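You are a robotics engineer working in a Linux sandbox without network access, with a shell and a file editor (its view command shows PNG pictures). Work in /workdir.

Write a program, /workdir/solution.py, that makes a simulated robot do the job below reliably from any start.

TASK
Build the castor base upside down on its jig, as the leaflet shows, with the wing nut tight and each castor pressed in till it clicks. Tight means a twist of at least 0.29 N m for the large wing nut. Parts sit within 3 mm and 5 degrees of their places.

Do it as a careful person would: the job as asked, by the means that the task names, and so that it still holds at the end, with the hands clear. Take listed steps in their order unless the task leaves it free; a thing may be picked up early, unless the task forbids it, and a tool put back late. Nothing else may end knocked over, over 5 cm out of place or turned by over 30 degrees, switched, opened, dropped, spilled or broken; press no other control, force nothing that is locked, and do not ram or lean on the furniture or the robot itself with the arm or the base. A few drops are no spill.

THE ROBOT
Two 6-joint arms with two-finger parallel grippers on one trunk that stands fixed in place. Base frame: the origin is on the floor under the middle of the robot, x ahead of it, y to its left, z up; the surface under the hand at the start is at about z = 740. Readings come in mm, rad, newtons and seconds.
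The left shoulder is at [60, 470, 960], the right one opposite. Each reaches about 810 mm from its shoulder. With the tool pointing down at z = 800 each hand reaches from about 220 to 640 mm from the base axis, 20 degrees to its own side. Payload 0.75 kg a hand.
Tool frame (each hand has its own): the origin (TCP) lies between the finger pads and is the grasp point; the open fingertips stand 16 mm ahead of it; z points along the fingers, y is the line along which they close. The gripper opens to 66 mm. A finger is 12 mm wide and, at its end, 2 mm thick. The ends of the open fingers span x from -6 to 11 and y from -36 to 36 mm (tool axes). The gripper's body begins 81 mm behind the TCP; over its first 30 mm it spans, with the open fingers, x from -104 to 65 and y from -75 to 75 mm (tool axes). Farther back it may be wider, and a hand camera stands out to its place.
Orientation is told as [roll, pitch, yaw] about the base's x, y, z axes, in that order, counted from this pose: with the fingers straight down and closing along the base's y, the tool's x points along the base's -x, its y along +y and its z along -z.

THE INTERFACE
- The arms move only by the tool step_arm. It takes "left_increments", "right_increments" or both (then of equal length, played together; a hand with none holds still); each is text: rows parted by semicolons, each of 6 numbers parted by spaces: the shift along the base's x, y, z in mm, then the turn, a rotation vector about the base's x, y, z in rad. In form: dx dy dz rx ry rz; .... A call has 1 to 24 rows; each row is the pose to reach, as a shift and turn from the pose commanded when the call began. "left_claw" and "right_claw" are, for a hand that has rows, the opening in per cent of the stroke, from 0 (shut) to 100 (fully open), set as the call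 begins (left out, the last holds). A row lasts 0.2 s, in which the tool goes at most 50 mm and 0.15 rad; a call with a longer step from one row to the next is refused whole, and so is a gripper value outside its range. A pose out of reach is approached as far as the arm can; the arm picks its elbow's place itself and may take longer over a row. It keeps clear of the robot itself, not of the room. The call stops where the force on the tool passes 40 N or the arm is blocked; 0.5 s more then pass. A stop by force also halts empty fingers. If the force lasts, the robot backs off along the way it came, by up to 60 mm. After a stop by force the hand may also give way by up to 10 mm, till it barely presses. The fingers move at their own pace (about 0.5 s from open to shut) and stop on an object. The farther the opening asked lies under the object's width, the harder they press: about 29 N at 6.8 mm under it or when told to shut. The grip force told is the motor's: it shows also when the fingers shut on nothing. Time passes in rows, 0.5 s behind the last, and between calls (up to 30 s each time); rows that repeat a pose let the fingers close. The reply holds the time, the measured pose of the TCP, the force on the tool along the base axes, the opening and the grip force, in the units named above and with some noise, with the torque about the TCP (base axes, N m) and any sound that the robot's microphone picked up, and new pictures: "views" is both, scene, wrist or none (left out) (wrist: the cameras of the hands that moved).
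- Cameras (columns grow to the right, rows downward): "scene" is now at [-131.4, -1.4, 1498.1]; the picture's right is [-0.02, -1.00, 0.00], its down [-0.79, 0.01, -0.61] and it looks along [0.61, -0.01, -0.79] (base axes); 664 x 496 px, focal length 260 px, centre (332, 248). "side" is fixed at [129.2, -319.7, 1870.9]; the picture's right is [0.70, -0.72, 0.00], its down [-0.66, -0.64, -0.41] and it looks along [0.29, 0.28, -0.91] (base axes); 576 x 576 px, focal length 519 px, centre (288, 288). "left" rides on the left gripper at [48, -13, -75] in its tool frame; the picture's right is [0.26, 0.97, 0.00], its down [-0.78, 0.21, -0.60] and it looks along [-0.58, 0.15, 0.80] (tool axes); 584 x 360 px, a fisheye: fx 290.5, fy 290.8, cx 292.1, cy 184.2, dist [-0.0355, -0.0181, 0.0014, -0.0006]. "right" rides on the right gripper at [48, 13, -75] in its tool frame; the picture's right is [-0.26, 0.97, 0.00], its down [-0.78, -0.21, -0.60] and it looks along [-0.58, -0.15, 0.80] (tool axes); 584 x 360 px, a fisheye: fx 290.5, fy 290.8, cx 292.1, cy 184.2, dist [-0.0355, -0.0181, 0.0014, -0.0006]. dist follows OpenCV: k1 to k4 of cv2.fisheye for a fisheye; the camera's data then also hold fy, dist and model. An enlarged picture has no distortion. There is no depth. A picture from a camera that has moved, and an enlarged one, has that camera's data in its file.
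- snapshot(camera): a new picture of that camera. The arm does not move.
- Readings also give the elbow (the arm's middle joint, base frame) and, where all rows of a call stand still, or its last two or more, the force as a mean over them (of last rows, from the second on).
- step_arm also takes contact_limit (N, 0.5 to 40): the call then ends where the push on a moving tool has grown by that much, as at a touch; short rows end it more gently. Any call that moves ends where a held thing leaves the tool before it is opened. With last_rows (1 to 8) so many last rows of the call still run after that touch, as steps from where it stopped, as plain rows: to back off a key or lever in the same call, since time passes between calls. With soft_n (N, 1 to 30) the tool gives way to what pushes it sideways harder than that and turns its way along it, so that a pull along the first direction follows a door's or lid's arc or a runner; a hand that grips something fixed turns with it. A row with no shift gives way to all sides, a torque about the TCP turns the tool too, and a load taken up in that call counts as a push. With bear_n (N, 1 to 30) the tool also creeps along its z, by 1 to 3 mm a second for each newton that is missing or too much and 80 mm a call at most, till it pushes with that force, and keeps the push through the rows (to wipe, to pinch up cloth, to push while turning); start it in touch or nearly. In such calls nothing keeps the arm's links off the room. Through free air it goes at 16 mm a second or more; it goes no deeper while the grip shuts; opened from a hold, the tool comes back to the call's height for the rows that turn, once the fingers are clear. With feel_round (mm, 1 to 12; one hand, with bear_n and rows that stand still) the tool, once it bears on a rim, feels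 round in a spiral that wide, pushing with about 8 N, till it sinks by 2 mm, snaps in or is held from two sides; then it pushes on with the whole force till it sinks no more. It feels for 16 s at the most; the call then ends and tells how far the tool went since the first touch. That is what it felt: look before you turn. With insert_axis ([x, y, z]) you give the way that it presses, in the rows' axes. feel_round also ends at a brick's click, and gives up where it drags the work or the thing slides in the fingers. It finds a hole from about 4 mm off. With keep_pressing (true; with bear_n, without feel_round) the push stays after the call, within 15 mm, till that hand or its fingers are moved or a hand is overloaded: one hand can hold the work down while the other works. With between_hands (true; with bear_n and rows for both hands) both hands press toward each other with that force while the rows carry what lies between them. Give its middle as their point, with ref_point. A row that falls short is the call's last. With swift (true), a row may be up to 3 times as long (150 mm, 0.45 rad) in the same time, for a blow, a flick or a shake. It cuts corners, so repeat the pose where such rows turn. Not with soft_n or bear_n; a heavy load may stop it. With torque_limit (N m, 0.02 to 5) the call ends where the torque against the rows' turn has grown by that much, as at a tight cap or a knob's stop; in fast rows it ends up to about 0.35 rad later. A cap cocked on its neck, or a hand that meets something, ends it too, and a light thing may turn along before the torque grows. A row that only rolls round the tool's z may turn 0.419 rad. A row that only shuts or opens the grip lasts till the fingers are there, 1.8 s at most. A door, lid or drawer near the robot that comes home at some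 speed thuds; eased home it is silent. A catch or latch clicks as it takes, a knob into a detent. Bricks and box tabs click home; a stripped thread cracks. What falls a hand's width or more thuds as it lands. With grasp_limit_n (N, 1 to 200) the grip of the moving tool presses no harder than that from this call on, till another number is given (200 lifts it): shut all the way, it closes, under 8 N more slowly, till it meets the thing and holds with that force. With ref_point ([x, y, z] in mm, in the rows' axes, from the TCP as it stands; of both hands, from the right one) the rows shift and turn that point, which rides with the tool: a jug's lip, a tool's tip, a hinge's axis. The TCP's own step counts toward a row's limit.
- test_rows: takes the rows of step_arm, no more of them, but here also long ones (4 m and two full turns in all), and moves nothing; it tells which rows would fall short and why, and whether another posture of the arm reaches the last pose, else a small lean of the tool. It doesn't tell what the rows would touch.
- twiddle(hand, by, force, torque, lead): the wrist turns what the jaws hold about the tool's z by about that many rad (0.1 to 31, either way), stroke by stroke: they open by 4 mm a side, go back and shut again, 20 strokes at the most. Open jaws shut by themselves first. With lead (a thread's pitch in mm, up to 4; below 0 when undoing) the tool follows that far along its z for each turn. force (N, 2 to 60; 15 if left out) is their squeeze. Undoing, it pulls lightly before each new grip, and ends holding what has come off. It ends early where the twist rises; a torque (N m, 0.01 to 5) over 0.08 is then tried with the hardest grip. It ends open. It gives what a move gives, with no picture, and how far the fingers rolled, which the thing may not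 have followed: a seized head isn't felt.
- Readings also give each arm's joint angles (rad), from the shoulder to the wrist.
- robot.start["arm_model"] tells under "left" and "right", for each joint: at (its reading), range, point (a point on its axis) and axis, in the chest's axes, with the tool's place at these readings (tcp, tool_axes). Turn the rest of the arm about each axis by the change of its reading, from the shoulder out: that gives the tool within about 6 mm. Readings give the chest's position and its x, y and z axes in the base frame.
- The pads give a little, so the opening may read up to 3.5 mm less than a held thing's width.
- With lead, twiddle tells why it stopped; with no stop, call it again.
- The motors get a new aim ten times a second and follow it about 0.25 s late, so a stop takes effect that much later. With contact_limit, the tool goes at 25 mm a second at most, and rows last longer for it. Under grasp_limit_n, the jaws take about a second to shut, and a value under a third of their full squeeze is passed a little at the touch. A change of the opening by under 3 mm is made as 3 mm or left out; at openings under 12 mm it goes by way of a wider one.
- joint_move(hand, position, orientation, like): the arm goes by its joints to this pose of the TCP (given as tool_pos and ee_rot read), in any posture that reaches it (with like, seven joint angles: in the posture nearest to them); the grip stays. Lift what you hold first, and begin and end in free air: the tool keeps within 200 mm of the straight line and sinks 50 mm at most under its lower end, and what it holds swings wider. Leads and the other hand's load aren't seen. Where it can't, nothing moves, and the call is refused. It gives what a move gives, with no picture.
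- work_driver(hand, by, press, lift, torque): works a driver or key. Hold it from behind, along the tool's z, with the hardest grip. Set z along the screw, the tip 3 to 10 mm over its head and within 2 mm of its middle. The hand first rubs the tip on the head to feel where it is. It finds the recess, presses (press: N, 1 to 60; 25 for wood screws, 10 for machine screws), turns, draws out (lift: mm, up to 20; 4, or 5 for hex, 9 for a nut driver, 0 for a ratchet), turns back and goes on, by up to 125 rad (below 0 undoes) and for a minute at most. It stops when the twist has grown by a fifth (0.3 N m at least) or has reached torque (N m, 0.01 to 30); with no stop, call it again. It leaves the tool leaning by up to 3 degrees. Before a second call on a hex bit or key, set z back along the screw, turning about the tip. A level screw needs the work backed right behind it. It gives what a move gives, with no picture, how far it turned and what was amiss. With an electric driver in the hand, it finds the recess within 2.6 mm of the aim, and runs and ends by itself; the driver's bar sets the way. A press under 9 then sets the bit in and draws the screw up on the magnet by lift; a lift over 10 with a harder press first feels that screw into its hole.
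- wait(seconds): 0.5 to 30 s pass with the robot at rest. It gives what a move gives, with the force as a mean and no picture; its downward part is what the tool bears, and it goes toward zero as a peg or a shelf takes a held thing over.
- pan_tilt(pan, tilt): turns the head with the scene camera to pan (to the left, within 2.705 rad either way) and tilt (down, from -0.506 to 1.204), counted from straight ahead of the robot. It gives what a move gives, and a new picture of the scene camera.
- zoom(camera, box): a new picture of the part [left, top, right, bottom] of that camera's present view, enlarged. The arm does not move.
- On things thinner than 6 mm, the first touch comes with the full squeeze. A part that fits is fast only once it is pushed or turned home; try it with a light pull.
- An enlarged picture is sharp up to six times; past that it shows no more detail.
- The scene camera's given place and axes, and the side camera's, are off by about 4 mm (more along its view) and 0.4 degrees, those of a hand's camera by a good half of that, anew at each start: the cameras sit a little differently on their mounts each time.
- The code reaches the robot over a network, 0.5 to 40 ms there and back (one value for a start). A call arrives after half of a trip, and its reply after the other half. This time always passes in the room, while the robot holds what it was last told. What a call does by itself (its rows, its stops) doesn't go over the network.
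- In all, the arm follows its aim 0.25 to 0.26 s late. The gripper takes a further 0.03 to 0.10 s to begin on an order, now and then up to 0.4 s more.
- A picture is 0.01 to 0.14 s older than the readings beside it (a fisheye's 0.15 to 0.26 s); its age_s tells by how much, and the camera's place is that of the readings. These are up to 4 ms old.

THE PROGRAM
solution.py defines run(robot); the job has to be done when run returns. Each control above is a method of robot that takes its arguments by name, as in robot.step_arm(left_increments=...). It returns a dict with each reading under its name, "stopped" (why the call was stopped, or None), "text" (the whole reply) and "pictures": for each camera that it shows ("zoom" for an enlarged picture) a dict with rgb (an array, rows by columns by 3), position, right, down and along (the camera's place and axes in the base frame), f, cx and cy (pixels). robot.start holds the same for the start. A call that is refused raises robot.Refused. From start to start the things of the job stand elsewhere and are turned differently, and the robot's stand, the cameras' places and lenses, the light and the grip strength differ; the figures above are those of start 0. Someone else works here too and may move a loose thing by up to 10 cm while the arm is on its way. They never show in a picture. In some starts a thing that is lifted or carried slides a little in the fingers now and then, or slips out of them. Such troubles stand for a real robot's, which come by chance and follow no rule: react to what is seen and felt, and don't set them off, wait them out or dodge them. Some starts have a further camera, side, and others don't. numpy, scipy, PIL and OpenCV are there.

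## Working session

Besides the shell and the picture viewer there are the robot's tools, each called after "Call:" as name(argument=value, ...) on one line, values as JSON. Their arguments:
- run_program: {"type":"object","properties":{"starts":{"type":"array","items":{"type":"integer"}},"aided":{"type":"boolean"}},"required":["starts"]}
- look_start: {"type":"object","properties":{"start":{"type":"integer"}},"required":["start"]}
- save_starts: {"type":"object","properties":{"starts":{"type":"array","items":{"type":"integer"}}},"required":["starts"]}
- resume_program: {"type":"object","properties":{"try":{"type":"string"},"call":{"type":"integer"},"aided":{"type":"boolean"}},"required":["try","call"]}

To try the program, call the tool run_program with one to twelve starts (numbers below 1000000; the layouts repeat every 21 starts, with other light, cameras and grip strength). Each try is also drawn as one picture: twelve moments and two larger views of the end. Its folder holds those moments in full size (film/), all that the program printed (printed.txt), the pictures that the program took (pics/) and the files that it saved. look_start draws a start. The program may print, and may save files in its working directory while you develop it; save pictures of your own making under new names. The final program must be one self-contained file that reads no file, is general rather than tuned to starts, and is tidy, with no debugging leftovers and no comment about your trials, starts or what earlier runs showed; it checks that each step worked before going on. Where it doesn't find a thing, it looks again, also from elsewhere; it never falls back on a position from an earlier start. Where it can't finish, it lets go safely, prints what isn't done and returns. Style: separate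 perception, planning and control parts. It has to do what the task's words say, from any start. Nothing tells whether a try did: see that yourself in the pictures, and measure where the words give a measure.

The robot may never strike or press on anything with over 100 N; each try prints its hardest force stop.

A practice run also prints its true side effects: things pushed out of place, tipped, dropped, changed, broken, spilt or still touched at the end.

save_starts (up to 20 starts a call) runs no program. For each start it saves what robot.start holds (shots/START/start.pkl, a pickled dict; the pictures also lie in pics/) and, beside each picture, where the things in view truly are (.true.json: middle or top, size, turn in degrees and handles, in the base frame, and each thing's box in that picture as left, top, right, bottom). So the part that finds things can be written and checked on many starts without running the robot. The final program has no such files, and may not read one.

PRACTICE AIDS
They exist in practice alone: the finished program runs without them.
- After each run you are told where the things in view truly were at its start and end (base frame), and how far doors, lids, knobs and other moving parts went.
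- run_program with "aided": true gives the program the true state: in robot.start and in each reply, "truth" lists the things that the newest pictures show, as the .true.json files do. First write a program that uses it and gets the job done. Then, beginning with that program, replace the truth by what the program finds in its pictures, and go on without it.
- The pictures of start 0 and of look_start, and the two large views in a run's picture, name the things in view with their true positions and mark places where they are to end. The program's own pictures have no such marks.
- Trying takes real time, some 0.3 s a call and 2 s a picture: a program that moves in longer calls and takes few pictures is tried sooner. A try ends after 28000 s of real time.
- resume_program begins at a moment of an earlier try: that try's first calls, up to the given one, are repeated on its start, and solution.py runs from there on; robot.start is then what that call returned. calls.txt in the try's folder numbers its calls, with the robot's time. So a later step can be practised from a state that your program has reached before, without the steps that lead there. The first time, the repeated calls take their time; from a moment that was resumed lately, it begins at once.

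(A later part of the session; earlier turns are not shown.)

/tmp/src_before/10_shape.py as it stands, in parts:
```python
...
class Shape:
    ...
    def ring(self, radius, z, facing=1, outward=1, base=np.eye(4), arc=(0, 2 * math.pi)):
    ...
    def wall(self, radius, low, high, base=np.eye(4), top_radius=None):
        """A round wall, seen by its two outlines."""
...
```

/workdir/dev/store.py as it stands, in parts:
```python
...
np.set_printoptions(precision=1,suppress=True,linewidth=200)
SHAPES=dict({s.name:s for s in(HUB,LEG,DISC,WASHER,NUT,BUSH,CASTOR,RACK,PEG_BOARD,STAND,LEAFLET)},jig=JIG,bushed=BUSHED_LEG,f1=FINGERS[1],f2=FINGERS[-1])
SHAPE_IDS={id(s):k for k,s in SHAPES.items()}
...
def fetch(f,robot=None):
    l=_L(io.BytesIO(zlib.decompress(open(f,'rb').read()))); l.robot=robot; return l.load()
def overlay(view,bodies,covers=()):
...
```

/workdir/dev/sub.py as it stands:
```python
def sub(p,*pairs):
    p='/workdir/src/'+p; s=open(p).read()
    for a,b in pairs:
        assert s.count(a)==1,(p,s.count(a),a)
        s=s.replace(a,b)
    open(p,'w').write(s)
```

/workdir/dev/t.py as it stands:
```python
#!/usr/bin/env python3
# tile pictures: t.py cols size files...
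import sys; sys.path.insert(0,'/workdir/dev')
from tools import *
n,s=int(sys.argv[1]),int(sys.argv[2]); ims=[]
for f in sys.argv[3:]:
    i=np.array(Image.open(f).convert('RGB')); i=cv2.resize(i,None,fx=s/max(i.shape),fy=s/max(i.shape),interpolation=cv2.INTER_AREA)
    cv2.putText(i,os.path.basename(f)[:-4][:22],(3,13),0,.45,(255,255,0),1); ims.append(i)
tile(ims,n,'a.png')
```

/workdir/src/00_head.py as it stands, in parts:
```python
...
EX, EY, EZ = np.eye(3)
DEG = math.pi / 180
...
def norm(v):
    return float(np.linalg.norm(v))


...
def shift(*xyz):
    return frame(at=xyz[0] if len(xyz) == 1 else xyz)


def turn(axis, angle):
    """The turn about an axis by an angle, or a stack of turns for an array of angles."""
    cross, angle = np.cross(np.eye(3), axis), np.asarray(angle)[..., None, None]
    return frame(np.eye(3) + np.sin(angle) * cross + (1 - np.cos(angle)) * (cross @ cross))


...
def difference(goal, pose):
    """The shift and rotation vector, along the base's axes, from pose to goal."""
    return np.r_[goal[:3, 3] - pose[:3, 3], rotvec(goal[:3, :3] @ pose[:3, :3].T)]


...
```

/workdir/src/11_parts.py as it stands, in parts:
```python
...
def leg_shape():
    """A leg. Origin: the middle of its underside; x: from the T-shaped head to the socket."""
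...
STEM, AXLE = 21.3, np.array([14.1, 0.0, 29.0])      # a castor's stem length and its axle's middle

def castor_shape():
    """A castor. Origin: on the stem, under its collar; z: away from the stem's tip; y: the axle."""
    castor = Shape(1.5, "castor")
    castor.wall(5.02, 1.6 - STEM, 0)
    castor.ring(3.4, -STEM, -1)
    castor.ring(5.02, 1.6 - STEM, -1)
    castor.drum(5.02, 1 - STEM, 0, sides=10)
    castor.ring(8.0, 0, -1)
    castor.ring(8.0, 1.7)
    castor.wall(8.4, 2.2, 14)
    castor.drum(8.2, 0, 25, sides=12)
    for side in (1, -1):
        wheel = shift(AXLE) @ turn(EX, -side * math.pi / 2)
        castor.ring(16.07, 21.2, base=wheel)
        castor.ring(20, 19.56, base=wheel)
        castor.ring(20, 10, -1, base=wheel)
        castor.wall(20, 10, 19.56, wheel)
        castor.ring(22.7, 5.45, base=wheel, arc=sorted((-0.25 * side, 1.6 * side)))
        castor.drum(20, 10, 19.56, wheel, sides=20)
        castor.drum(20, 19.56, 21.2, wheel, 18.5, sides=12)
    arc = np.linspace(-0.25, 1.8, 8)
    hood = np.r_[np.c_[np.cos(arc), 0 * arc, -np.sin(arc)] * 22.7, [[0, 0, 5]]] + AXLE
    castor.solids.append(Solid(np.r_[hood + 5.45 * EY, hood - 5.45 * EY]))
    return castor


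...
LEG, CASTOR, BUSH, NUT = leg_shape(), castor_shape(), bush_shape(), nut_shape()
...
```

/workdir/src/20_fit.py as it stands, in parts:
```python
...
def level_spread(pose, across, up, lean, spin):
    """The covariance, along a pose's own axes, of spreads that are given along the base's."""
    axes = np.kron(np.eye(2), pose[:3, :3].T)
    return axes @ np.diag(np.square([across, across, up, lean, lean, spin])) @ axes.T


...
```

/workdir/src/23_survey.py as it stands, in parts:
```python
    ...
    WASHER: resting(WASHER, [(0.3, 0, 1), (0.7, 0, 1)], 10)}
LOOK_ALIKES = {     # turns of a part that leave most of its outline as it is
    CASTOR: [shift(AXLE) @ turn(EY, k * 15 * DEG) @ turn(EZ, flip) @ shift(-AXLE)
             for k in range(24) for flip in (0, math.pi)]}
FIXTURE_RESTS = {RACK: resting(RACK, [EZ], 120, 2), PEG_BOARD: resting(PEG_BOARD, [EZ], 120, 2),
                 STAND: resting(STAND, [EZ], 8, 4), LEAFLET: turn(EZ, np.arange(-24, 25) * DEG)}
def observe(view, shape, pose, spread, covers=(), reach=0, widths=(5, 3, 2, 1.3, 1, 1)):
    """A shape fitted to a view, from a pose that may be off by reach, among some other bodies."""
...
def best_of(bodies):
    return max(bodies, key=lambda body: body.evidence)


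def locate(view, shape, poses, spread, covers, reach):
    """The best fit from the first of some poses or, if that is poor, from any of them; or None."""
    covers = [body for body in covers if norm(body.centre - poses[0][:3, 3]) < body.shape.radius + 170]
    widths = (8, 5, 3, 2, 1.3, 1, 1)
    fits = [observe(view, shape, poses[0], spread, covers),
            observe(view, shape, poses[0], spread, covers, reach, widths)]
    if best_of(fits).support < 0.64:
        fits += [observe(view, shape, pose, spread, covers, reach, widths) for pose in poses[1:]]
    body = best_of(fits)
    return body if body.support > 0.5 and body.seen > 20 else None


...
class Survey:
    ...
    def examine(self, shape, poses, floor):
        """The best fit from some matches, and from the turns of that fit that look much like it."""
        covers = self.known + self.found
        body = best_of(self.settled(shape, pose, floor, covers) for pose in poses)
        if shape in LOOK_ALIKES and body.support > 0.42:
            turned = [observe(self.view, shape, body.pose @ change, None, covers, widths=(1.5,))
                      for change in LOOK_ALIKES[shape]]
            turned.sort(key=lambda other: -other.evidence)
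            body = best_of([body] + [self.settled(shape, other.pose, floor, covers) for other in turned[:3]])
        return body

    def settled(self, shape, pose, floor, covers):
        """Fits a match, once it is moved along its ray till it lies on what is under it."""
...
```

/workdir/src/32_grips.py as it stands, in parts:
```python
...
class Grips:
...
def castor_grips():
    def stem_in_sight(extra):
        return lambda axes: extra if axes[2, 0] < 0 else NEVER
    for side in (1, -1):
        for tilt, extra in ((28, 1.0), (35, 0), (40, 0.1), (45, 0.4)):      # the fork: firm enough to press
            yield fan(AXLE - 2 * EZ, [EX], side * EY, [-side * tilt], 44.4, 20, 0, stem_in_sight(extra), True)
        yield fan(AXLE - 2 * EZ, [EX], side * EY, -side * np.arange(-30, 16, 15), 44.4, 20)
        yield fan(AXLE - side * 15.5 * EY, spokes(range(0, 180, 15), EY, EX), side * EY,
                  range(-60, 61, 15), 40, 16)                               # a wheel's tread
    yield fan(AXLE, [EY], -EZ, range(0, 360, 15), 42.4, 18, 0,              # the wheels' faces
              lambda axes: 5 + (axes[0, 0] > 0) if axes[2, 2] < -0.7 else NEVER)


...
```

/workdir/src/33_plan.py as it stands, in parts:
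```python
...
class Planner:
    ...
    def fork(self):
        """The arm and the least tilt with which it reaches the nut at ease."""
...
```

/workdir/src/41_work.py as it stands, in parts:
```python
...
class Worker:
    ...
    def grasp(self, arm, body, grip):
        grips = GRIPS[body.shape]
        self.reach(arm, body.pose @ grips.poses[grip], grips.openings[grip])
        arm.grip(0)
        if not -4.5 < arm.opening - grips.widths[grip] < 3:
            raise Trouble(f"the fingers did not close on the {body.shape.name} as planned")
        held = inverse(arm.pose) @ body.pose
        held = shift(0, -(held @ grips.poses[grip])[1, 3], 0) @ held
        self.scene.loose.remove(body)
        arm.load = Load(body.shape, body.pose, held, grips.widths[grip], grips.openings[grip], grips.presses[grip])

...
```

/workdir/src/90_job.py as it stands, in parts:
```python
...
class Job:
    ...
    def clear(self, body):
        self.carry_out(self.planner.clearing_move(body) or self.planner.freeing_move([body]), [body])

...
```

```bash
cd /workdir/dev && python3 - <<'EOF'
from sub import sub
sub('23_survey.py',
('''def locate(view, shape, poses, spread, covers, reach):
''','''def look_alikes(view, body, covers):
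    """The few best of the turns of a fit that look much like it."""
    changes = LOOK_ALIKES.get(body.shape, ()) if body.support > 0.42 else ()
    turned = [observe(view, body.shape, body.pose @ change, None, covers, widths=(1.5,)) for change in changes]
    return [other.pose for other in sorted(turned, key=lambda other: -other.evidence)[:3]]


def locate(view, shape, poses, spread, covers, reach):
'''),
('''    body = best_of(fits)
    return body if''','''    if best_of(fits).support < 0.68:
        fits += [observe(view, shape, pose, level_spread(pose, 3, 1.5, 0.06, 0.15), covers)
                 for pose in look_alikes(view, best_of(fits), covers)]
    body = best_of(fits)
    return body if'''),
('''        if shape in LOOK_ALIKES and body.support > 0.42:
            turned = [observe(self.view, shape, body.pose @ change, None, covers, widths=(1.5,))
                      for change in LOOK_ALIKES[shape]]
            turned.sort(key=lambda other: -other.evidence)
            body = best_of([body] + [self.settled(shape, other.pose, floor, covers) for other in turned[:3]])
        return body
''','''        return best_of([body] + [self.settled(shape, pose, floor, covers)
                                 for pose in look_alikes(self.view, body, covers)])
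'''))
EOF
cat > c2.py <<'EOF'
from lib import *
import lib,re
# replay castor looks; compare with and without look-alikes
old_la=lib.look_alikes; old_loc=lib.locate; R=[]
def loc(*a): b=old_loc(*a); R.append(b); return b
lib.locate=loc
for run in sys.argv[1:]:
    for line in open(run+'/notes.txt'):
        m=re.match(r'\[(\d+) \d+s\]\s+(refine|find_load|find_released) castor (LOST)? ?s(0\.\d+)',line)
        if not m or float(m[4])>=.68: continue
        f=f'{run}/o/{int(m[1]):04d}_{m[2]}.pkl'; res=[]
        for la in (lambda *a:[],old_la):
            lib.look_alikes=la; R.clear()
            try: o,v,a=fetch(f)
            except Exception as e: break
            t=time.process_time(); getattr(o,m[2])(v,*a); res.append(R[-1])
        if len(res)<2: continue
        x,y=res
        print(run[-11:],m[1],m[2],x and round(x.support,2),y and (round(y.support,2),y.seen),difference(x.pose,y.pose)*U if x and y else '','cpu %.1f'%(time.process_time()-t),flush=True)
        if y and (not x or norm(difference(x.pose,y.pose)[3:])>.1): cv2.imwrite(f'/tmp/c_{run[-2:]}_{m[1]}.png',overlay(v,[y])[...,::-1])
EOF
rm -f /tmp/c_*.png; cd ..; export OMP_NUM_THREADS=1; (python3 dev/c2.py runs/038* > /tmp/a.txt 2>&1 & python3 dev/c2.py runs/03[56]* > /tmp/b.txt 2>&1; wait; cat /tmp/a.txt /tmp/b.txt); python3 dev/t.py 5 380 /tmp/c_*.png
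```

```text
038_start52 828 refine 0.64 (0.64, 345) [ 0.049  0.153 -0.153  0.2   -0.292  0.098] cpu 0.3
038_start52 880 refine 0.67 (0.69, 342) [-0.179 -0.101 -0.141 -0.398  0.162 -0.115] cpu 0.2
038_start52 985 refine 0.56 (0.59, 348) [   1.893    4.855   -0.268 -167.061   65.127   -0.803] cpu 0.2
038_start52 989 refine 0.59 (0.64, 342) [   1.648    5.444   -0.955 -166.549   67.452   -3.75 ] cpu 0.2
038_start52 1002 find_load None (0.75, 181)  cpu 0.4
038_start52 1010 find_load 0.57 (0.77, 174) [-30.227 -32.357 -36.008 -75.76  -84.227 138.037] cpu 0.3
038_start52 1015 find_load 0.55 (0.76, 176) [-32.44  -32.335 -30.957 -82.94   88.495  -4.965] cpu 0.3
038_start52 1017 find_load 0.59 (0.75, 182) [-32.421 -32.728 -23.635 -73.584  78.655  -7.784] cpu 0.3
038_start52 1029 find_load None None  cpu 0.2
038_start52 1035 find_released 0.51 (0.66, 312) [   2.196    6.37     1.064 -158.865   83.325    2.712] cpu 0.3
038_start52 1053 refine 0.67 (0.68, 343) [-0.097  0.046 -0.118 -0.085  0.184 -0.082] cpu 0.2
038_start53 571 find_load 0.67 (0.66, 292) [   0.778   -0.261    4.042 -169.716   48.171   35.746] cpu 0.2
038_start53 577 find_released 0.63 (0.63, 356) [0. 0. 0. 0. 0. 0.] cpu 0.2
038_start53 987 find_load 0.67 (0.67, 332) [ 0.    -0.    -0.     0.001 -0.     0.   ] cpu 0.3
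038_start53 1029 refine 0.6 (0.61, 346) [ 0.01   0.006 -0.029  0.026 -0.011  0.005] cpu 0.3
038_start53 1040 find_load None None  cpu 0.2
038_start53 1047 find_released 0.5 (0.6, 307) [-17.416 -27.18   -0.249   0.181  -0.629  60.119] cpu 0.2
038_start53 1050 refine 0.52 (0.69, 346) [-13.174 -18.272   0.35    1.443   1.215  40.792] cpu 0.2
038_start64 993 refine 0.67 (0.67, 341) [0. 0. 0. 0. 0. 0.] cpu 0.2
038_start70 458 find_load 0.66 (0.66, 395) [0. 0. 0. 0. 0. 0.] cpu 0.3
038_start70 464 find_released 0.67 (0.67, 426) [-0.036 -0.031  0.019 -0.01   0.003 -0.019] cpu 0.2
038_start70 914 refine 0.66 (0.67, 345) [ 0.029 -0.026  0.012 -0.006 -0.134 -0.047] cpu 0.2
038_start70 1052 refine 0.66 (0.66, 339) [0. 0. 0. 0. 0. 0.] cpu 0.2
035_start24 839 refine 0.65 (0.65, 345) [0. 0. 0. 0. 0. 0.] cpu 0.2
035_start24 994 find_released 0.67 (0.68, 267) [-0.073  0.01  -0.349  0.096  0.162  0.043] cpu 0.2
035_start24 1038 refine 0.66 (0.67, 325) [-0.091  0.285 -0.715  0.091  0.509 -0.329] cpu 0.2
035_start24 1057 find_released 0.64 (0.64, 329) [0. 0. 0. 0. 0. 0.] cpu 0.2
035_start34 72 find_load 0.66 (0.66, 291) [0. 0. 0. 0. 0. 0.] cpu 0.3
035_start34 357 find_load 0.58 (0.62, 324) [ 0.015  1.394  0.007  0.06  -0.002 -2.449] cpu 0.4
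035_start34 1044 find_load 0.61 (0.61, 345) [0. 0. 0. 0. 0. 0.] cpu 0.3
035_start39 315 find_load 0.64 (0.64, 323) [-0.     0.     0.     0.    -0.001 -0.002] cpu 0.5
035_start39 878 find_released 0.67 (0.69, 350) [-0.406 -0.008 -0.372  0.644  0.748  0.298] cpu 0.2
036_start42 338 find_load 0.65 (0.65, 304) [ 0.002 -0.002  0.     0.001  0.001 -0.007] cpu 0.2
036_start42 344 find_released 0.66 (0.67, 366) [-0.097 -0.012  0.053 -0.099  0.018 -0.021] cpu 0.2
036_start42 751 refine 0.57 (0.65, 341) [-0.112  0.983 -1.709  0.538  0.224 -0.807] cpu 0.3
036_start42 782 refine 0.63 (0.65, 338) [-0.205 -0.291 -0.304 -0.487  0.439  0.076] cpu 0.3
036_start42 821 refine 0.66 (0.66, 350) [0. 0. 0. 0. 0. 0.] cpu 0.2
036_start42 929 refine 0.67 (0.67, 341) [0. 0. 0. 0. 0. 0.] cpu 0.2
036_start68 1059 refine 0.64 (0.65, 318) [-0.09   0.261 -0.347  0.324  0.561 -0.263] cpu 0.2
036_start68 1088 refine 0.66 (0.66, 353) [ 0.08   0.06  -0.128  0.113 -0.023 -0.046] cpu 0.2
036_start68 1141 find_released 0.59 (0.67, 263) [-2.123 -5.73   0.994  1.159  2.111 10.99 ] cpu 0.2
036_start68 1144 refine 0.61 (0.66, 344) [-0.477  0.244 -0.376  0.376  0.572 -0.06 ] cpu 0.3
036_start68 1252 find_load 0.65 (0.65, 303) [0. 0. 0. 0. 0. 0.] cpu 0.2
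```

View /workdir/viz/a.png

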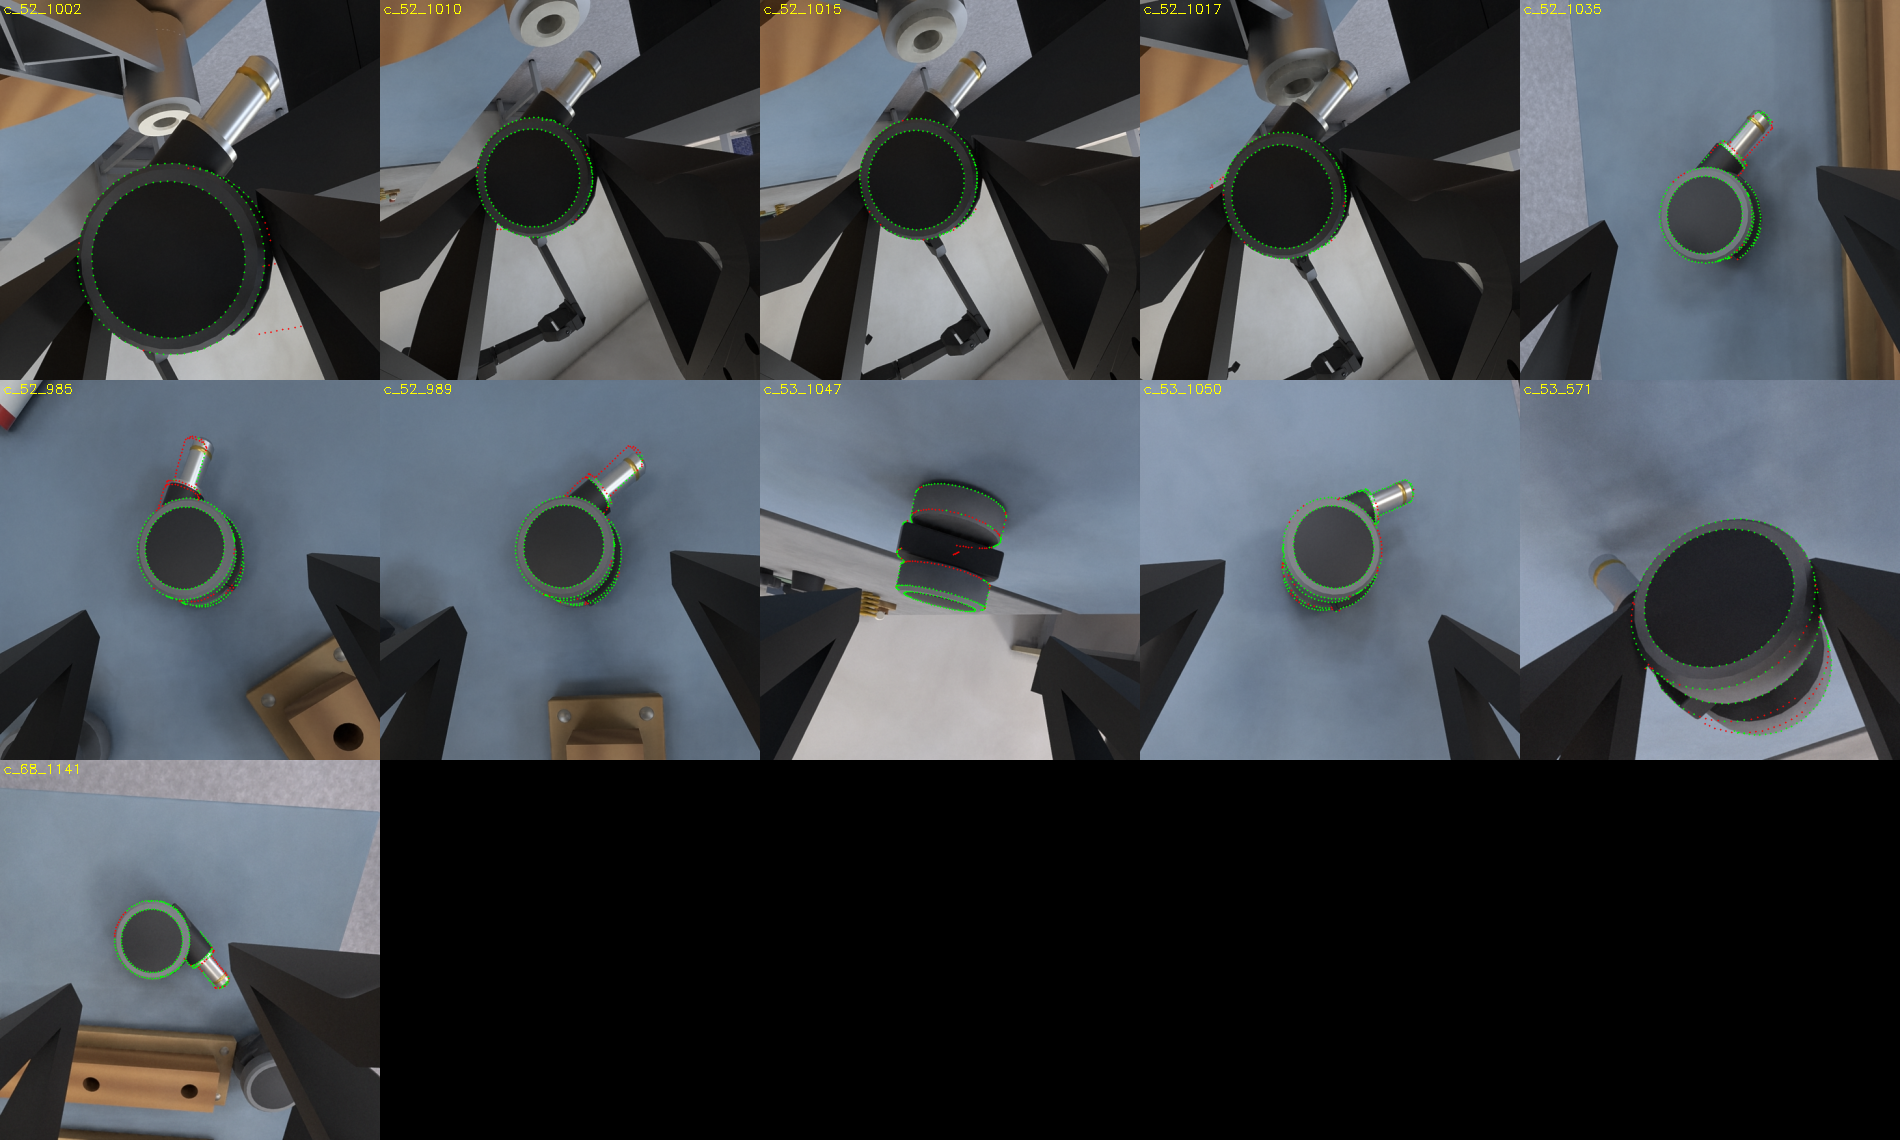

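```bash
cd /workdir; cat src/10_shape.py; sed -n 1,85p src/11_parts.py; sed -n 130,230p src/11_parts.py
```

```text
# ======================================================================================
# Part models
# ======================================================================================

class Solid:
    """A convex piece of a thing."""

    def __init__(self, points):
        points = np.asarray(points, float)
        hull = ConvexHull(points)
        self.points = points[hull.vertices]
        self.planes = np.unique(hull.equations.round(5), axis=0)
        self.centre = (self.points.min(0) + self.points.max(0)) / 2
        self.radius = float(np.linalg.norm(self.points - self.centre, axis=1).max())


class Shape:
    """A rigid thing: its sharp edges and round walls for the eye, and its convex pieces."""

    def __init__(self, step=2.0, name="thing"):
        self.step, self.name = step, name
        self.edges = np.zeros((0, 12))      # place, tangent and the normals of the two faces
        self.walls = np.zeros((0, 9))       # place on the axis, axis, radius, its slope, spare
        self.solids = []
        self.sketches = {}                  # samples of the edges in sight, by way of looking

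    def points(self):
        return np.vstack([solid.points for solid in self.solids])

    def cloud(self):
        """Some two hundred points all over it."""
        points = np.r_[self.points, self.edges[:, :3]]
        return points[::1 + len(points) // 200]

    def middle(self):
        return (self.points.min(0) + self.points.max(0)) / 2

    def radius(self):
        return float(np.linalg.norm(self.points - self.middle, axis=1).max())

    def corners(self, margin):
        return np.array(list(itertools.product(*zip(self.points.min(0) - margin,
                                                    self.points.max(0) + margin))))

    def line(self, a, b, normal_a, normal_b):
        a, b = np.array(a, float), np.array(b, float)
        count = max(1, round(norm(b - a) / self.step + 0.013))
        places = a + np.outer((np.arange(count) + 0.5) / count, b - a)
        rest = np.r_[unit(b - a), unit(normal_a), unit(normal_b)]
        self.edges = np.vstack([self.edges, np.c_[places, np.tile(rest, (count, 1))]])

    def outline(self, corners, z, facing=1, closed=True):
        """The level edges of an anticlockwise outline; z may be one height for each corner."""
        corners = np.c_[corners, np.broadcast_to(z, len(corners))]
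        for a, b in list(zip(corners, np.roll(corners, -1, 0)))[:None if closed else -1]:
            self.line(a, b, facing * EZ, np.cross(b - a, EZ))

    def upright(self, before, corner, after, low, high):
        """The upright edge at a corner of an anticlockwise outline."""
        a, b, c = (np.r_[p, 0.0] for p in (before, corner, after))
        self.line(b + low * EZ, b + high * EZ, np.cross(b - a, EZ), np.cross(c - b, EZ))

    def ring(self, radius, z, facing=1, outward=1, base=np.eye(4), arc=(0, 2 * math.pi)):
        count = max(3, round(radius * (arc[1] - arc[0]) / self.step + 0.013))
        angles = arc[0] + (np.arange(count) + 0.5) / count * (arc[1] - arc[0])
        radial = np.c_[np.cos(angles), np.sin(angles), 0 * angles]
        axes = base[:3, :3].T
        rows = np.c_[apply(base, radial * radius + z * EZ), np.cross(EZ, radial) @ axes,
                     np.tile(facing * EZ @ axes, (count, 1)), outward * radial @ axes]
        self.edges = np.vstack([self.edges, rows])

    def wall(self, radius, low, high, base=np.eye(4), top_radius=None):
        """A round wall, seen by its two outlines."""
        slope = 0 if top_radius is None else (top_radius - radius) / (high - low)
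        count = max(1, round((high - low) / self.step + 0.013))
        rise = (np.arange(count) + 0.5) / count * (high - low)
        rows = np.c_[apply(base, np.outer(low + rise, EZ)), np.tile(base[:3, 2], (count, 1)),
                     radius + slope * rise, np.full(count, slope), np.zeros(count)]
        self.walls = np.vstack([self.walls, rows])

    def drum(self, radius, low, high, base=np.eye(4), top_radius=None, sides=16):
        angles = np.arange(sides) * 2 * math.pi / sides
        circle = np.c_[np.cos(angles), np.sin(angles), 0 * angles]
        points = np.r_[circle * radius + low * EZ, circle * (top_radius or radius) + high * EZ]
        self.solids.append(Solid(apply(base, points)))

    def block(self, xs, ys, zs, base=np.eye(4)):
        self.solids.append(Solid(apply(base, list(itertools.product(xs, ys, zs)))))

    def board(self, half_length, half_width, low, high, base=np.eye(4)):
        """A plain block with its edges."""
        corners = np.array([(1, 1), (-1, 1), (-1, -1), (1, -1)]) * [half_length, half_width]
        corners += base[:2, 3]
        self.outline(corners, high)
        self.outline(corners, low, -1)
        self.block((-half_length, half_length), (-half_width, half_width), (low, high), base)

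    def join(self, other, place):
        """Takes in another shape that sits at a place on this one."""
        self.edges = np.vstack([self.edges, other.edges + np.r_[place, np.zeros(9)]])
        self.walls = np.vstack([self.walls, other.walls + np.r_[place, np.zeros(6)]])
        self.solids += [Solid(solid.points + place) for solid in other.solids]
        return self

    def facing(self, eye):
        """The edge samples that face an eye in the thing's frame: places, tangents, numbers."""
        sight = unit(eye - self.edges[:, :3])
        front = np.maximum((sight * self.edges[:, 6:9]).sum(1), (sight * self.edges[:, 9:]).sum(1))
        keep = np.flatnonzero(front > 0.05)
        places, tangents, numbers = [self.edges[keep, :3]], [self.edges[keep, 3:6]], [keep]
        if len(self.walls):
            centre, axis = self.walls[:, :3], self.walls[:, 3:6]
            radius, slope = self.walls[:, 6:7], self.walls[:, 7:8]
            rise = ((eye - centre) * axis).sum(1, keepdims=True)
            across = eye - centre - rise * axis
            cosine = (radius + slope * rise) / np.linalg.norm(across, axis=1, keepdims=True)
            keep = np.flatnonzero(abs(cosine[:, 0]) < 0.9)
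            sine = np.sqrt(np.maximum(1 - cosine ** 2, 0))
            for k, side in enumerate((1, -1)):
                radial = unit(across) * cosine + side * sine * np.cross(axis, unit(across))
                places.append((centre + radial * radius)[keep])
                tangents.append(unit(axis + radial * slope)[keep])
                numbers.append(keep + len(self.edges) + k * len(self.walls))
        return np.vstack(places), np.vstack(tangents), np.concatenate(numbers)


TABLE = 740.0                               # the work top's height
HUB_TOP, STUD_TOP, JIG_FLOOR, SLOT_FLOOR = 62.0, 89.0, 12.0, 22.0       # above the work top
SLOT_ANGLES = [k * 72 * DEG for k in (0, 1, -1, 2, -2)]


def hub_shape():
    """The hub on its jig. Origin: on the work top under the stud; x: along one slot."""
    hub = Shape(2.5, "hub")
    radius, back, front, wide, neck = 57.9, 33.25, 47.0, 15.93, 8.93
    mouth, gap = math.sqrt(radius ** 2 - neck ** 2), math.asin(neck / radius)
    slot = np.array([(mouth - 2, -neck - 10), (mouth, -neck), (front, -neck), (front, -wide),
                     (back, -wide), (back, wide), (front, wide), (front, neck), (mouth, neck),
                     (mouth - 2, neck + 10)])
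    for angle in SLOT_ANGLES:
        corners = slot @ rot(EZ * angle)[:2, :2].T
        hub.outline(corners[1:-1], HUB_TOP, closed=False)
        hub.ring(radius, HUB_TOP, arc=(angle + gap, angle + 72 * DEG - gap))
        hub.upright(*corners[:3], SLOT_FLOOR, HUB_TOP)
        hub.upright(*corners[-3:], SLOT_FLOOR, HUB_TOP)
    hub.ring(radius, JIG_FLOOR, facing=-1)
    hub.wall(radius, JIG_FLOOR, HUB_TOP)
    hub.drum(radius - 0.5, 0, HUB_TOP, sides=25)
    hub.wall(4.85, HUB_TOP + 1, STUD_TOP - 1.5)
    hub.ring(4.0, STUD_TOP)
    hub.drum(4.9, HUB_TOP, STUD_TOP)
    hub.step = 7.0
    hub.ring(213.7, 21.7)
    hub.ring(172.4, 21.7, outward=-1)
    hub.ring(172.4, JIG_FLOOR, facing=-1, outward=-1)
    hub.ring(215.6, 0, facing=-1)
    return hub


def finger_shape(side):
    """One finger, in the tool's axes, where it stands when the gripper is shut."""
    finger = Shape(1.5)
    near, far, heel, apex, knee, back, ridge = np.array(
        [(8.5, 0.35, 16.65), (-0.95, 0, 15.85), (-22.2, 5.75, -45), (2.3, 1.65, 0),
         (10.35, 5.4, -40), (8.5, 1.9, 16.65), (18.45, 20.15, -30)]) * [1, side, 1]
    for a, b in ((near, far), (far, heel), (apex, knee), (back, ridge)):
        finger.line(a, b, -side * EY, -side * EY)
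    root = np.array([(27, 6, -45), (27, 20, -45), (-22, 20, -45), (-1, 2, 16)]) * [1, side, 1]
    finger.solids.append(Solid([near, far, heel, back, ridge, *root]))
    return finger


PAD = np.array([3.8, 0.0, 12.0])            # where the fingers bear on a thing, in the tool's frame
TIP = np.array([3.8, 0.0, 16.2])
FINGERS = {side: finger_shape(side) for side in (1, -1)}
HUB = hub_shape()


LEG_SEAT, SOCKET, SOCKET_TOP = 122.5, 72.0, 38.4    # a leg's middle from the stud; along and up a leg


def leg_shape():
    """A leg. Origin: the middle of its underside; x: from the T-shaped head to the socket."""
    leg = Shape(2.0, "leg")
    half = [(59, 13.08, 27.6), (-63.03, 18.03, 40), (-63.03, 8.6, 40), (-75.83, 8.6, 40),
            (-75.83, 15.47, 40), (-89, 15.47, 40)]
    corners = np.array(half + [(x, -y, z) for x, y, z in half[::-1]])
    leg.outline(corners[:, :2], corners[:, 2], closed=False)
    leg.outline(corners[:, :2], 3.8, -1, closed=False)
    for k in (1, 4, 5, 6, 7, 10):
        leg.upright(*corners[k - 1:k + 2, :2], 3.8, 40)
    near, far, mirror = np.array([-59.8, 14.7, 39.7]), np.array([56, 10.0, 27.9]), [1, -1, 1]
    for a, b in ((near, far), (near * mirror, far * mirror), (near, near * mirror)):
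        leg.line(a, b, EZ, EZ)
    socket = shift(SOCKET, 0, 0)
    leg.ring(16.93, SOCKET_TOP, base=socket)
    leg.ring(9.45, SOCKET_TOP, outward=-1, base=socket)
    leg.ring(16.93, 3.8, -1, base=socket, arc=(-2.3, 2.3))
    leg.wall(16.93, 3.8, SOCKET_TOP, socket)
    leg.drum(16.93, 0, SOCKET_TOP, socket)
    leg.block((-89, -75.83), (-15.47, 15.47), (0, 40))
    leg.block((-75.83, -63.03), (-8.6, 8.6), (0, 40))
    leg.solids.append(Solid([(x, y * side, z * up) for x, y, z in half[:2]
                             for side in (1, -1) for up in (0, 1)]))
    return leg


STEM, AXLE = 21.3, np.array([14.1, 0.0, 29.0])      # a castor's stem length and its axle's middle


def nut_shape():
    """The wing nut. Origin: the middle of its seat; x: along the wings."""
    nut = Shape(1.3, "wing nut")
    nut.ring(11.5, 14.15)
    nut.ring(5.3, 14.15, outward=-1)
    nut.wall(11.5, 0, 14.15)
    nut.ring(11.5, 0, -1)
    nut.drum(11.5, 0, 14.15)
    wing = [(9.6, 2.8), (19.2, 6.2), (24.8, 16), (24, 24.7), (16.4, 24.85), (8, 12.6)]
    for side in (1, -1):
        nut.solids.append(Solid([(x * side, y, z) for x, z in wing for y in (2.33, -2.33)]))
        for ((x0, z0), (x1, z1)), y in itertools.product(zip(wing, wing[1:]), (2.33, -2.33)):
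            nut.line((x0 * side, y, z0), (x1 * side, y, z1), ((z1 - z0) * side, 0, x0 - x1), (0, y, 0))
    return nut


WASHER_TOP, WASHER_REST = 2.5, 22.3                 # its thickness, and its height on its stand


def washer_shape():
    washer = Shape(1.5, "washer")
    washer.ring(15, WASHER_TOP)
    washer.ring(15, 0, -1)
    washer.ring(5.3, WASHER_TOP, outward=-1)
    for k in range(6):
        washer.block((5.3, 14), (-5.3, 5.3), (0, WASHER_TOP), turn(EZ, k * math.pi / 3))
    return washer


def stand_shape():
    """The washer's stand."""
    stand = Shape(2.0, "stand")
    stand.board(21.85, 21.85, 0, 11.75)
    stand.wall(11.5, 11.75, WASHER_REST)
    stand.drum(11.5, 11.75, WASHER_REST)
    stand.ring(4.6, 30.3)
    stand.drum(4.6, WASHER_REST, 30.3, sides=10)
    return stand


def peg_board_shape():
    board = Shape(4.0, "peg board")
    board.board(135.4, 21.85, 0, 11.7)
    for k in range(-2, 3):
        board.ring(4.6, 21.4, base=shift(55.2 * k, 0, 0))
        board.drum(4.6, 11.7, 21.4, shift(55.2 * k, 0, 0), sides=8)
    return board


def rack_shape():
    rack = Shape(4.0, "rack")
    rack.board(165.6, 28, 0, 11.5)
    rack.board(150.8, 16, 11.5, 35)
    for k in range(-2, 3):
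        rack.ring(5.6, 35, outward=-1, base=shift(66.3 * k, 0, 0))
    return rack


def jig_shape():
    """The jig's floor and rim as an obstacle; its edges are part of the hub's shape."""
    jig = Shape()
    jig.drum(215.6, 0, JIG_FLOOR, sides=40)
    for k in range(24):
        jig.block((172.4, 213.7), (-26, 26), (0, 21.7), turn(EZ, k * 15 * DEG))
    return jig


def leaflet_shape():
    """The leaflet, which leans back on its prop. Origin: the middle of its foot; x: away from the reader."""
    leaflet = Shape(6.0, "leaflet")
    corners, normal = np.array([(0, 211, 0), (147, 211, 259), (147, -211, 259), (0, -211, 0)]), (-259, 0, 147)
    for a, b in zip(corners, np.roll(corners, -1, 0)):
        leaflet.line(a, b, normal, normal)
    leaflet.solids.append(Solid([*corners, (195, 211, 0), (195, -211, 0)]))
    return leaflet


DISC_TOP = 16.0


def disc_shape():
    """The clamp disc. Origin: the middle of its flat side; z: toward the boss."""
    disc = Shape(2.5, "clamp disc")
    disc.ring(52, 3.8)
    disc.ring(52, 0, -1)
    disc.drum(52, 0, 3.8, sides=32)
    disc.step = 1.5
    disc.ring(20, DISC_TOP)
    disc.ring(20, 3.8, -1)
    disc.wall(20, 3.8, DISC_TOP)
    disc.drum(20, 3.8, DISC_TOP, sides=24)
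    disc.ring(5.4, DISC_TOP, outward=-1)
    return disc


LEG, CASTOR, BUSH, NUT = leg_shape(), castor_shape(), bush_shape(), nut_shape()
BUSHED_LEG = leg_shape().join(BUSH, np.array([SOCKET, 0, SOCKET_TOP + FLANGE - BUSH_TOP]))
WASHER, STAND, DISC = washer_shape(), stand_shape(), disc_shape()
PEG_BOARD, RACK, JIG, LEAFLET = peg_board_shape(), rack_shape(), jig_shape(), leaflet_shape()
```

```bash
cd /workdir/dev && python3 - <<'EOF'
from sub import sub
sub('11_parts.py',
('''def castor_shape():
    """A castor. Origin: on the stem, under its collar; z: away from the stem's tip; y: the axle."""
''','''def castor_shape(wheel_edges=True):
    """A castor. Origin: on the stem, under its collar; z: away from the stem's tip; y: the axle."""
'''),
('''        castor.ring(16.07, 21.2, base=wheel)
        castor.ring(20, 19.56, base=wheel)
        castor.ring(20, 10, -1, base=wheel)
        castor.wall(20, 10, 19.56, wheel)
''','''        if wheel_edges:
            castor.ring(16.07, 21.2, base=wheel)
            castor.ring(20, 19.56, base=wheel)
            castor.ring(20, 10, -1, base=wheel)
            castor.wall(20, 10, 19.56, wheel)
'''),
('''BUSHED_LEG = leg_shape()''','''CASTOR_FORK = castor_shape(wheel_edges=False)
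BUSHED_LEG = leg_shape()'''))
sub('23_survey.py',
('''LOOK_ALIKES = {     # turns of a part that leave most of its outline as it is
    CASTOR: [shift(AXLE) @ turn(EY, k * 15 * DEG) @ turn(EZ, flip) @ shift(-AXLE)
             for k in range(24) for flip in (0, math.pi)]}
''','''SWIVELS = np.array([    # the turns of a castor that leave its wheels as they are, in six groups
    shift(AXLE) @ turn(EY, np.arange(first, first + 120, 4) * DEG) @ turn(EZ, flip) @ shift(-AXLE)
    for first in (0, 120, 240) for flip in (0, math.pi)])
'''),
('''    """The few best of the turns of a fit that look much like it."""
    changes = LOOK_ALIKES.get(body.shape, ()) if body.support > 0.42 else ()
    turned = [observe(view, body.shape, body.pose @ change, None, covers, widths=(1.5,)) for change in changes]
    return [other.pose for other in sorted(turned, key=lambda other: -other.evidence)[:3]]
''','''    """For a castor whose wheels fit, the likeliest poses with its fork turned about them."""
    if body.shape is not CASTOR or body.support < 0.42:
        return []
    covers = [other for other in covers if norm(other.centre - body.centre) < other.shape.radius + 70]
    width = max(1.5, 0.7 * view.f / norm(body.centre - view.camera.pose[:3, 3]))
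    forks = [best_of(observe(view, CASTOR_FORK, pose, None, covers, widths=(width,)) for pose in group)
             for group in body.pose @ SWIVELS]
    return [fork.pose for fork in sorted(forks, key=lambda fork: -fork.evidence)[:3]]
'''))
sub('32_grips.py',
("[-side * tilt], 44.4, 20, 0, stem_in_sight(extra), True)","[-side * tilt], 45.4, 19, 0, stem_in_sight(extra), True)"),
("-side * np.arange(-30, 16, 15), 44.4, 20)","-side * np.arange(-30, 16, 15), 45.4, 19)"))
sub('41_work.py',("if not -4.5 < arm.opening","if not -4 < arm.opening"))
EOF
sed -i 's/jig=JIG,/jig=JIG,fork=CASTOR_FORK,/' store.py
rm -f /tmp/c_*.png; cd ..; export OMP_NUM_THREADS=1; (python3 dev/c2.py runs/038* > /tmp/a.txt 2>&1 & python3 dev/c2.py runs/03[56]* > /tmp/b.txt 2>&1; wait; cat /tmp/a.txt /tmp/b.txt); python3 dev/t.py 5 380 /tmp/c_*.png
```

```text
038_start52 828 refine 0.64 (0.64, 345) [ 0.049  0.153 -0.153  0.2   -0.292  0.098] cpu 0.4
038_start52 880 refine 0.67 (0.69, 343) [-0.238 -0.148 -0.198 -0.588  0.185 -0.171] cpu 0.3
038_start52 985 refine 0.56 (0.71, 345) [   3.144    6.929   -0.196 -164.617   71.459   -0.292] cpu 0.3
038_start52 989 refine 0.59 (0.72, 343) [  3.056   6.621   0.054 164.802 -71.943   0.422] cpu 0.3
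038_start52 1002 find_load None (0.76, 264)  cpu 0.5
038_start52 1010 find_load 0.57 (0.76, 264) [   0.534   -0.057   -0.111  -53.002  -52.823 -159.385] cpu 0.5
038_start52 1015 find_load 0.55 (0.76, 264) [   0.745    0.393   -0.25   -58.249  -57.039 -155.905] cpu 0.5
038_start52 1017 find_load 0.59 (0.75, 265) [   1.53    -0.171   -0.891  -56.529  -62.585 -154.405] cpu 0.5
038_start52 1029 find_load None None  cpu 0.2
038_start52 1035 find_released 0.51 (0.74, 310) [   2.674    7.048    0.486 -160.527   80.975    3.832] cpu 0.4
038_start52 1053 refine 0.67 (0.68, 343) [-0.083  0.039 -0.109 -0.05   0.146 -0.057] cpu 0.3
038_start53 571 find_load 0.67 (0.67, 318) [  5.399  -1.615  14.267  -7.576 -26.471  -0.134] cpu 0.3
038_start53 577 find_released 0.63 (0.63, 356) [0. 0. 0. 0. 0. 0.] cpu 0.3
038_start53 987 find_load 0.67 (0.67, 332) [ 0.    -0.    -0.     0.001 -0.     0.   ] cpu 0.3
038_start53 1029 refine 0.6 (0.61, 346) [ 0.01   0.006 -0.029  0.026 -0.011  0.005] cpu 0.3
038_start53 1040 find_load None None  cpu 0.2
038_start53 1047 find_released 0.5 (0.61, 310) [ -41.596  -29.399   -0.145 -103.901  146.932    1.696] cpu 0.3
038_start53 1050 refine 0.52 (0.69, 346) [-13.155 -18.299   0.371   1.397   1.174  40.791] cpu 0.3
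038_start64 993 refine 0.67 (0.67, 341) [0. 0. 0. 0. 0. 0.] cpu 0.3
038_start70 458 find_load 0.66 (0.66, 395) [0. 0. 0. 0. 0. 0.] cpu 0.4
038_start70 464 find_released 0.67 (0.67, 426) [-0.036 -0.031  0.019 -0.01   0.003 -0.019] cpu 0.3
038_start70 914 refine 0.66 (0.67, 345) [ 0.029 -0.026  0.012 -0.006 -0.134 -0.047] cpu 0.3
038_start70 1052 refine 0.66 (0.66, 339) [0. 0. 0. 0. 0. 0.] cpu 0.4
035_start24 839 refine 0.65 (0.65, 345) [0. 0. 0. 0. 0. 0.] cpu 0.3
035_start24 994 find_released 0.67 (0.68, 267) [-0.073  0.01  -0.349  0.096  0.162  0.043] cpu 0.3
035_start24 1038 refine 0.66 (0.68, 324) [-0.099  0.306 -0.684  0.145  0.572 -0.349] cpu 0.3
035_start24 1057 find_released 0.64 (0.64, 329) [0. 0. 0. 0. 0. 0.] cpu 0.3
035_start34 72 find_load 0.66 (0.66, 291) [0. 0. 0. 0. 0. 0.] cpu 0.4
035_start34 357 find_load 0.58 (0.59, 315) [  -1.478   -8.533    0.07  -177.391   30.52    -2.037] cpu 0.6
035_start34 1044 find_load 0.61 (0.61, 345) [0. 0. 0. 0. 0. 0.] cpu 0.5
035_start39 315 find_load 0.64 (0.64, 323) [-0.     0.     0.     0.    -0.001 -0.002] cpu 0.6
035_start39 878 find_released 0.67 (0.69, 350) [-0.419 -0.014 -0.396  0.668  0.769  0.322] cpu 0.3
036_start42 338 find_load 0.65 (0.65, 304) [ 0.002 -0.002  0.     0.001  0.001 -0.007] cpu 0.3
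036_start42 344 find_released 0.66 (0.67, 366) [-0.097 -0.012  0.053 -0.099  0.018 -0.021] cpu 0.3
036_start42 751 refine 0.57 (0.65, 341) [-0.112  0.983 -1.709  0.538  0.224 -0.807] cpu 0.4
036_start42 782 refine 0.63 (0.65, 339) [-0.194 -0.276 -0.283 -0.432  0.504  0.122] cpu 0.4
036_start42 821 refine 0.66 (0.66, 350) [0. 0. 0. 0. 0. 0.] cpu 0.3
036_start42 929 refine 0.67 (0.68, 343) [-0.244 -0.031 -0.171 -0.234  0.389 -0.103] cpu 0.3
036_start68 1059 refine 0.64 (0.66, 320) [-0.194  0.25  -0.3    0.478  0.032  0.236] cpu 0.4
036_start68 1088 refine 0.66 (0.66, 353) [ 0.24   0.174 -0.32   0.378 -0.087 -0.151] cpu 0.3
036_start68 1141 find_released 0.59 (0.69, 265) [-1.952 -5.426  0.726  0.993  1.911 10.301] cpu 0.3
036_start68 1144 refine 0.61 (0.66, 344) [-0.477  0.244 -0.376  0.376  0.572 -0.06 ] cpu 0.4
036_start68 1252 find_load 0.65 (0.65, 303) [0. 0. 0. 0. 0. 0.] cpu 0.3
```

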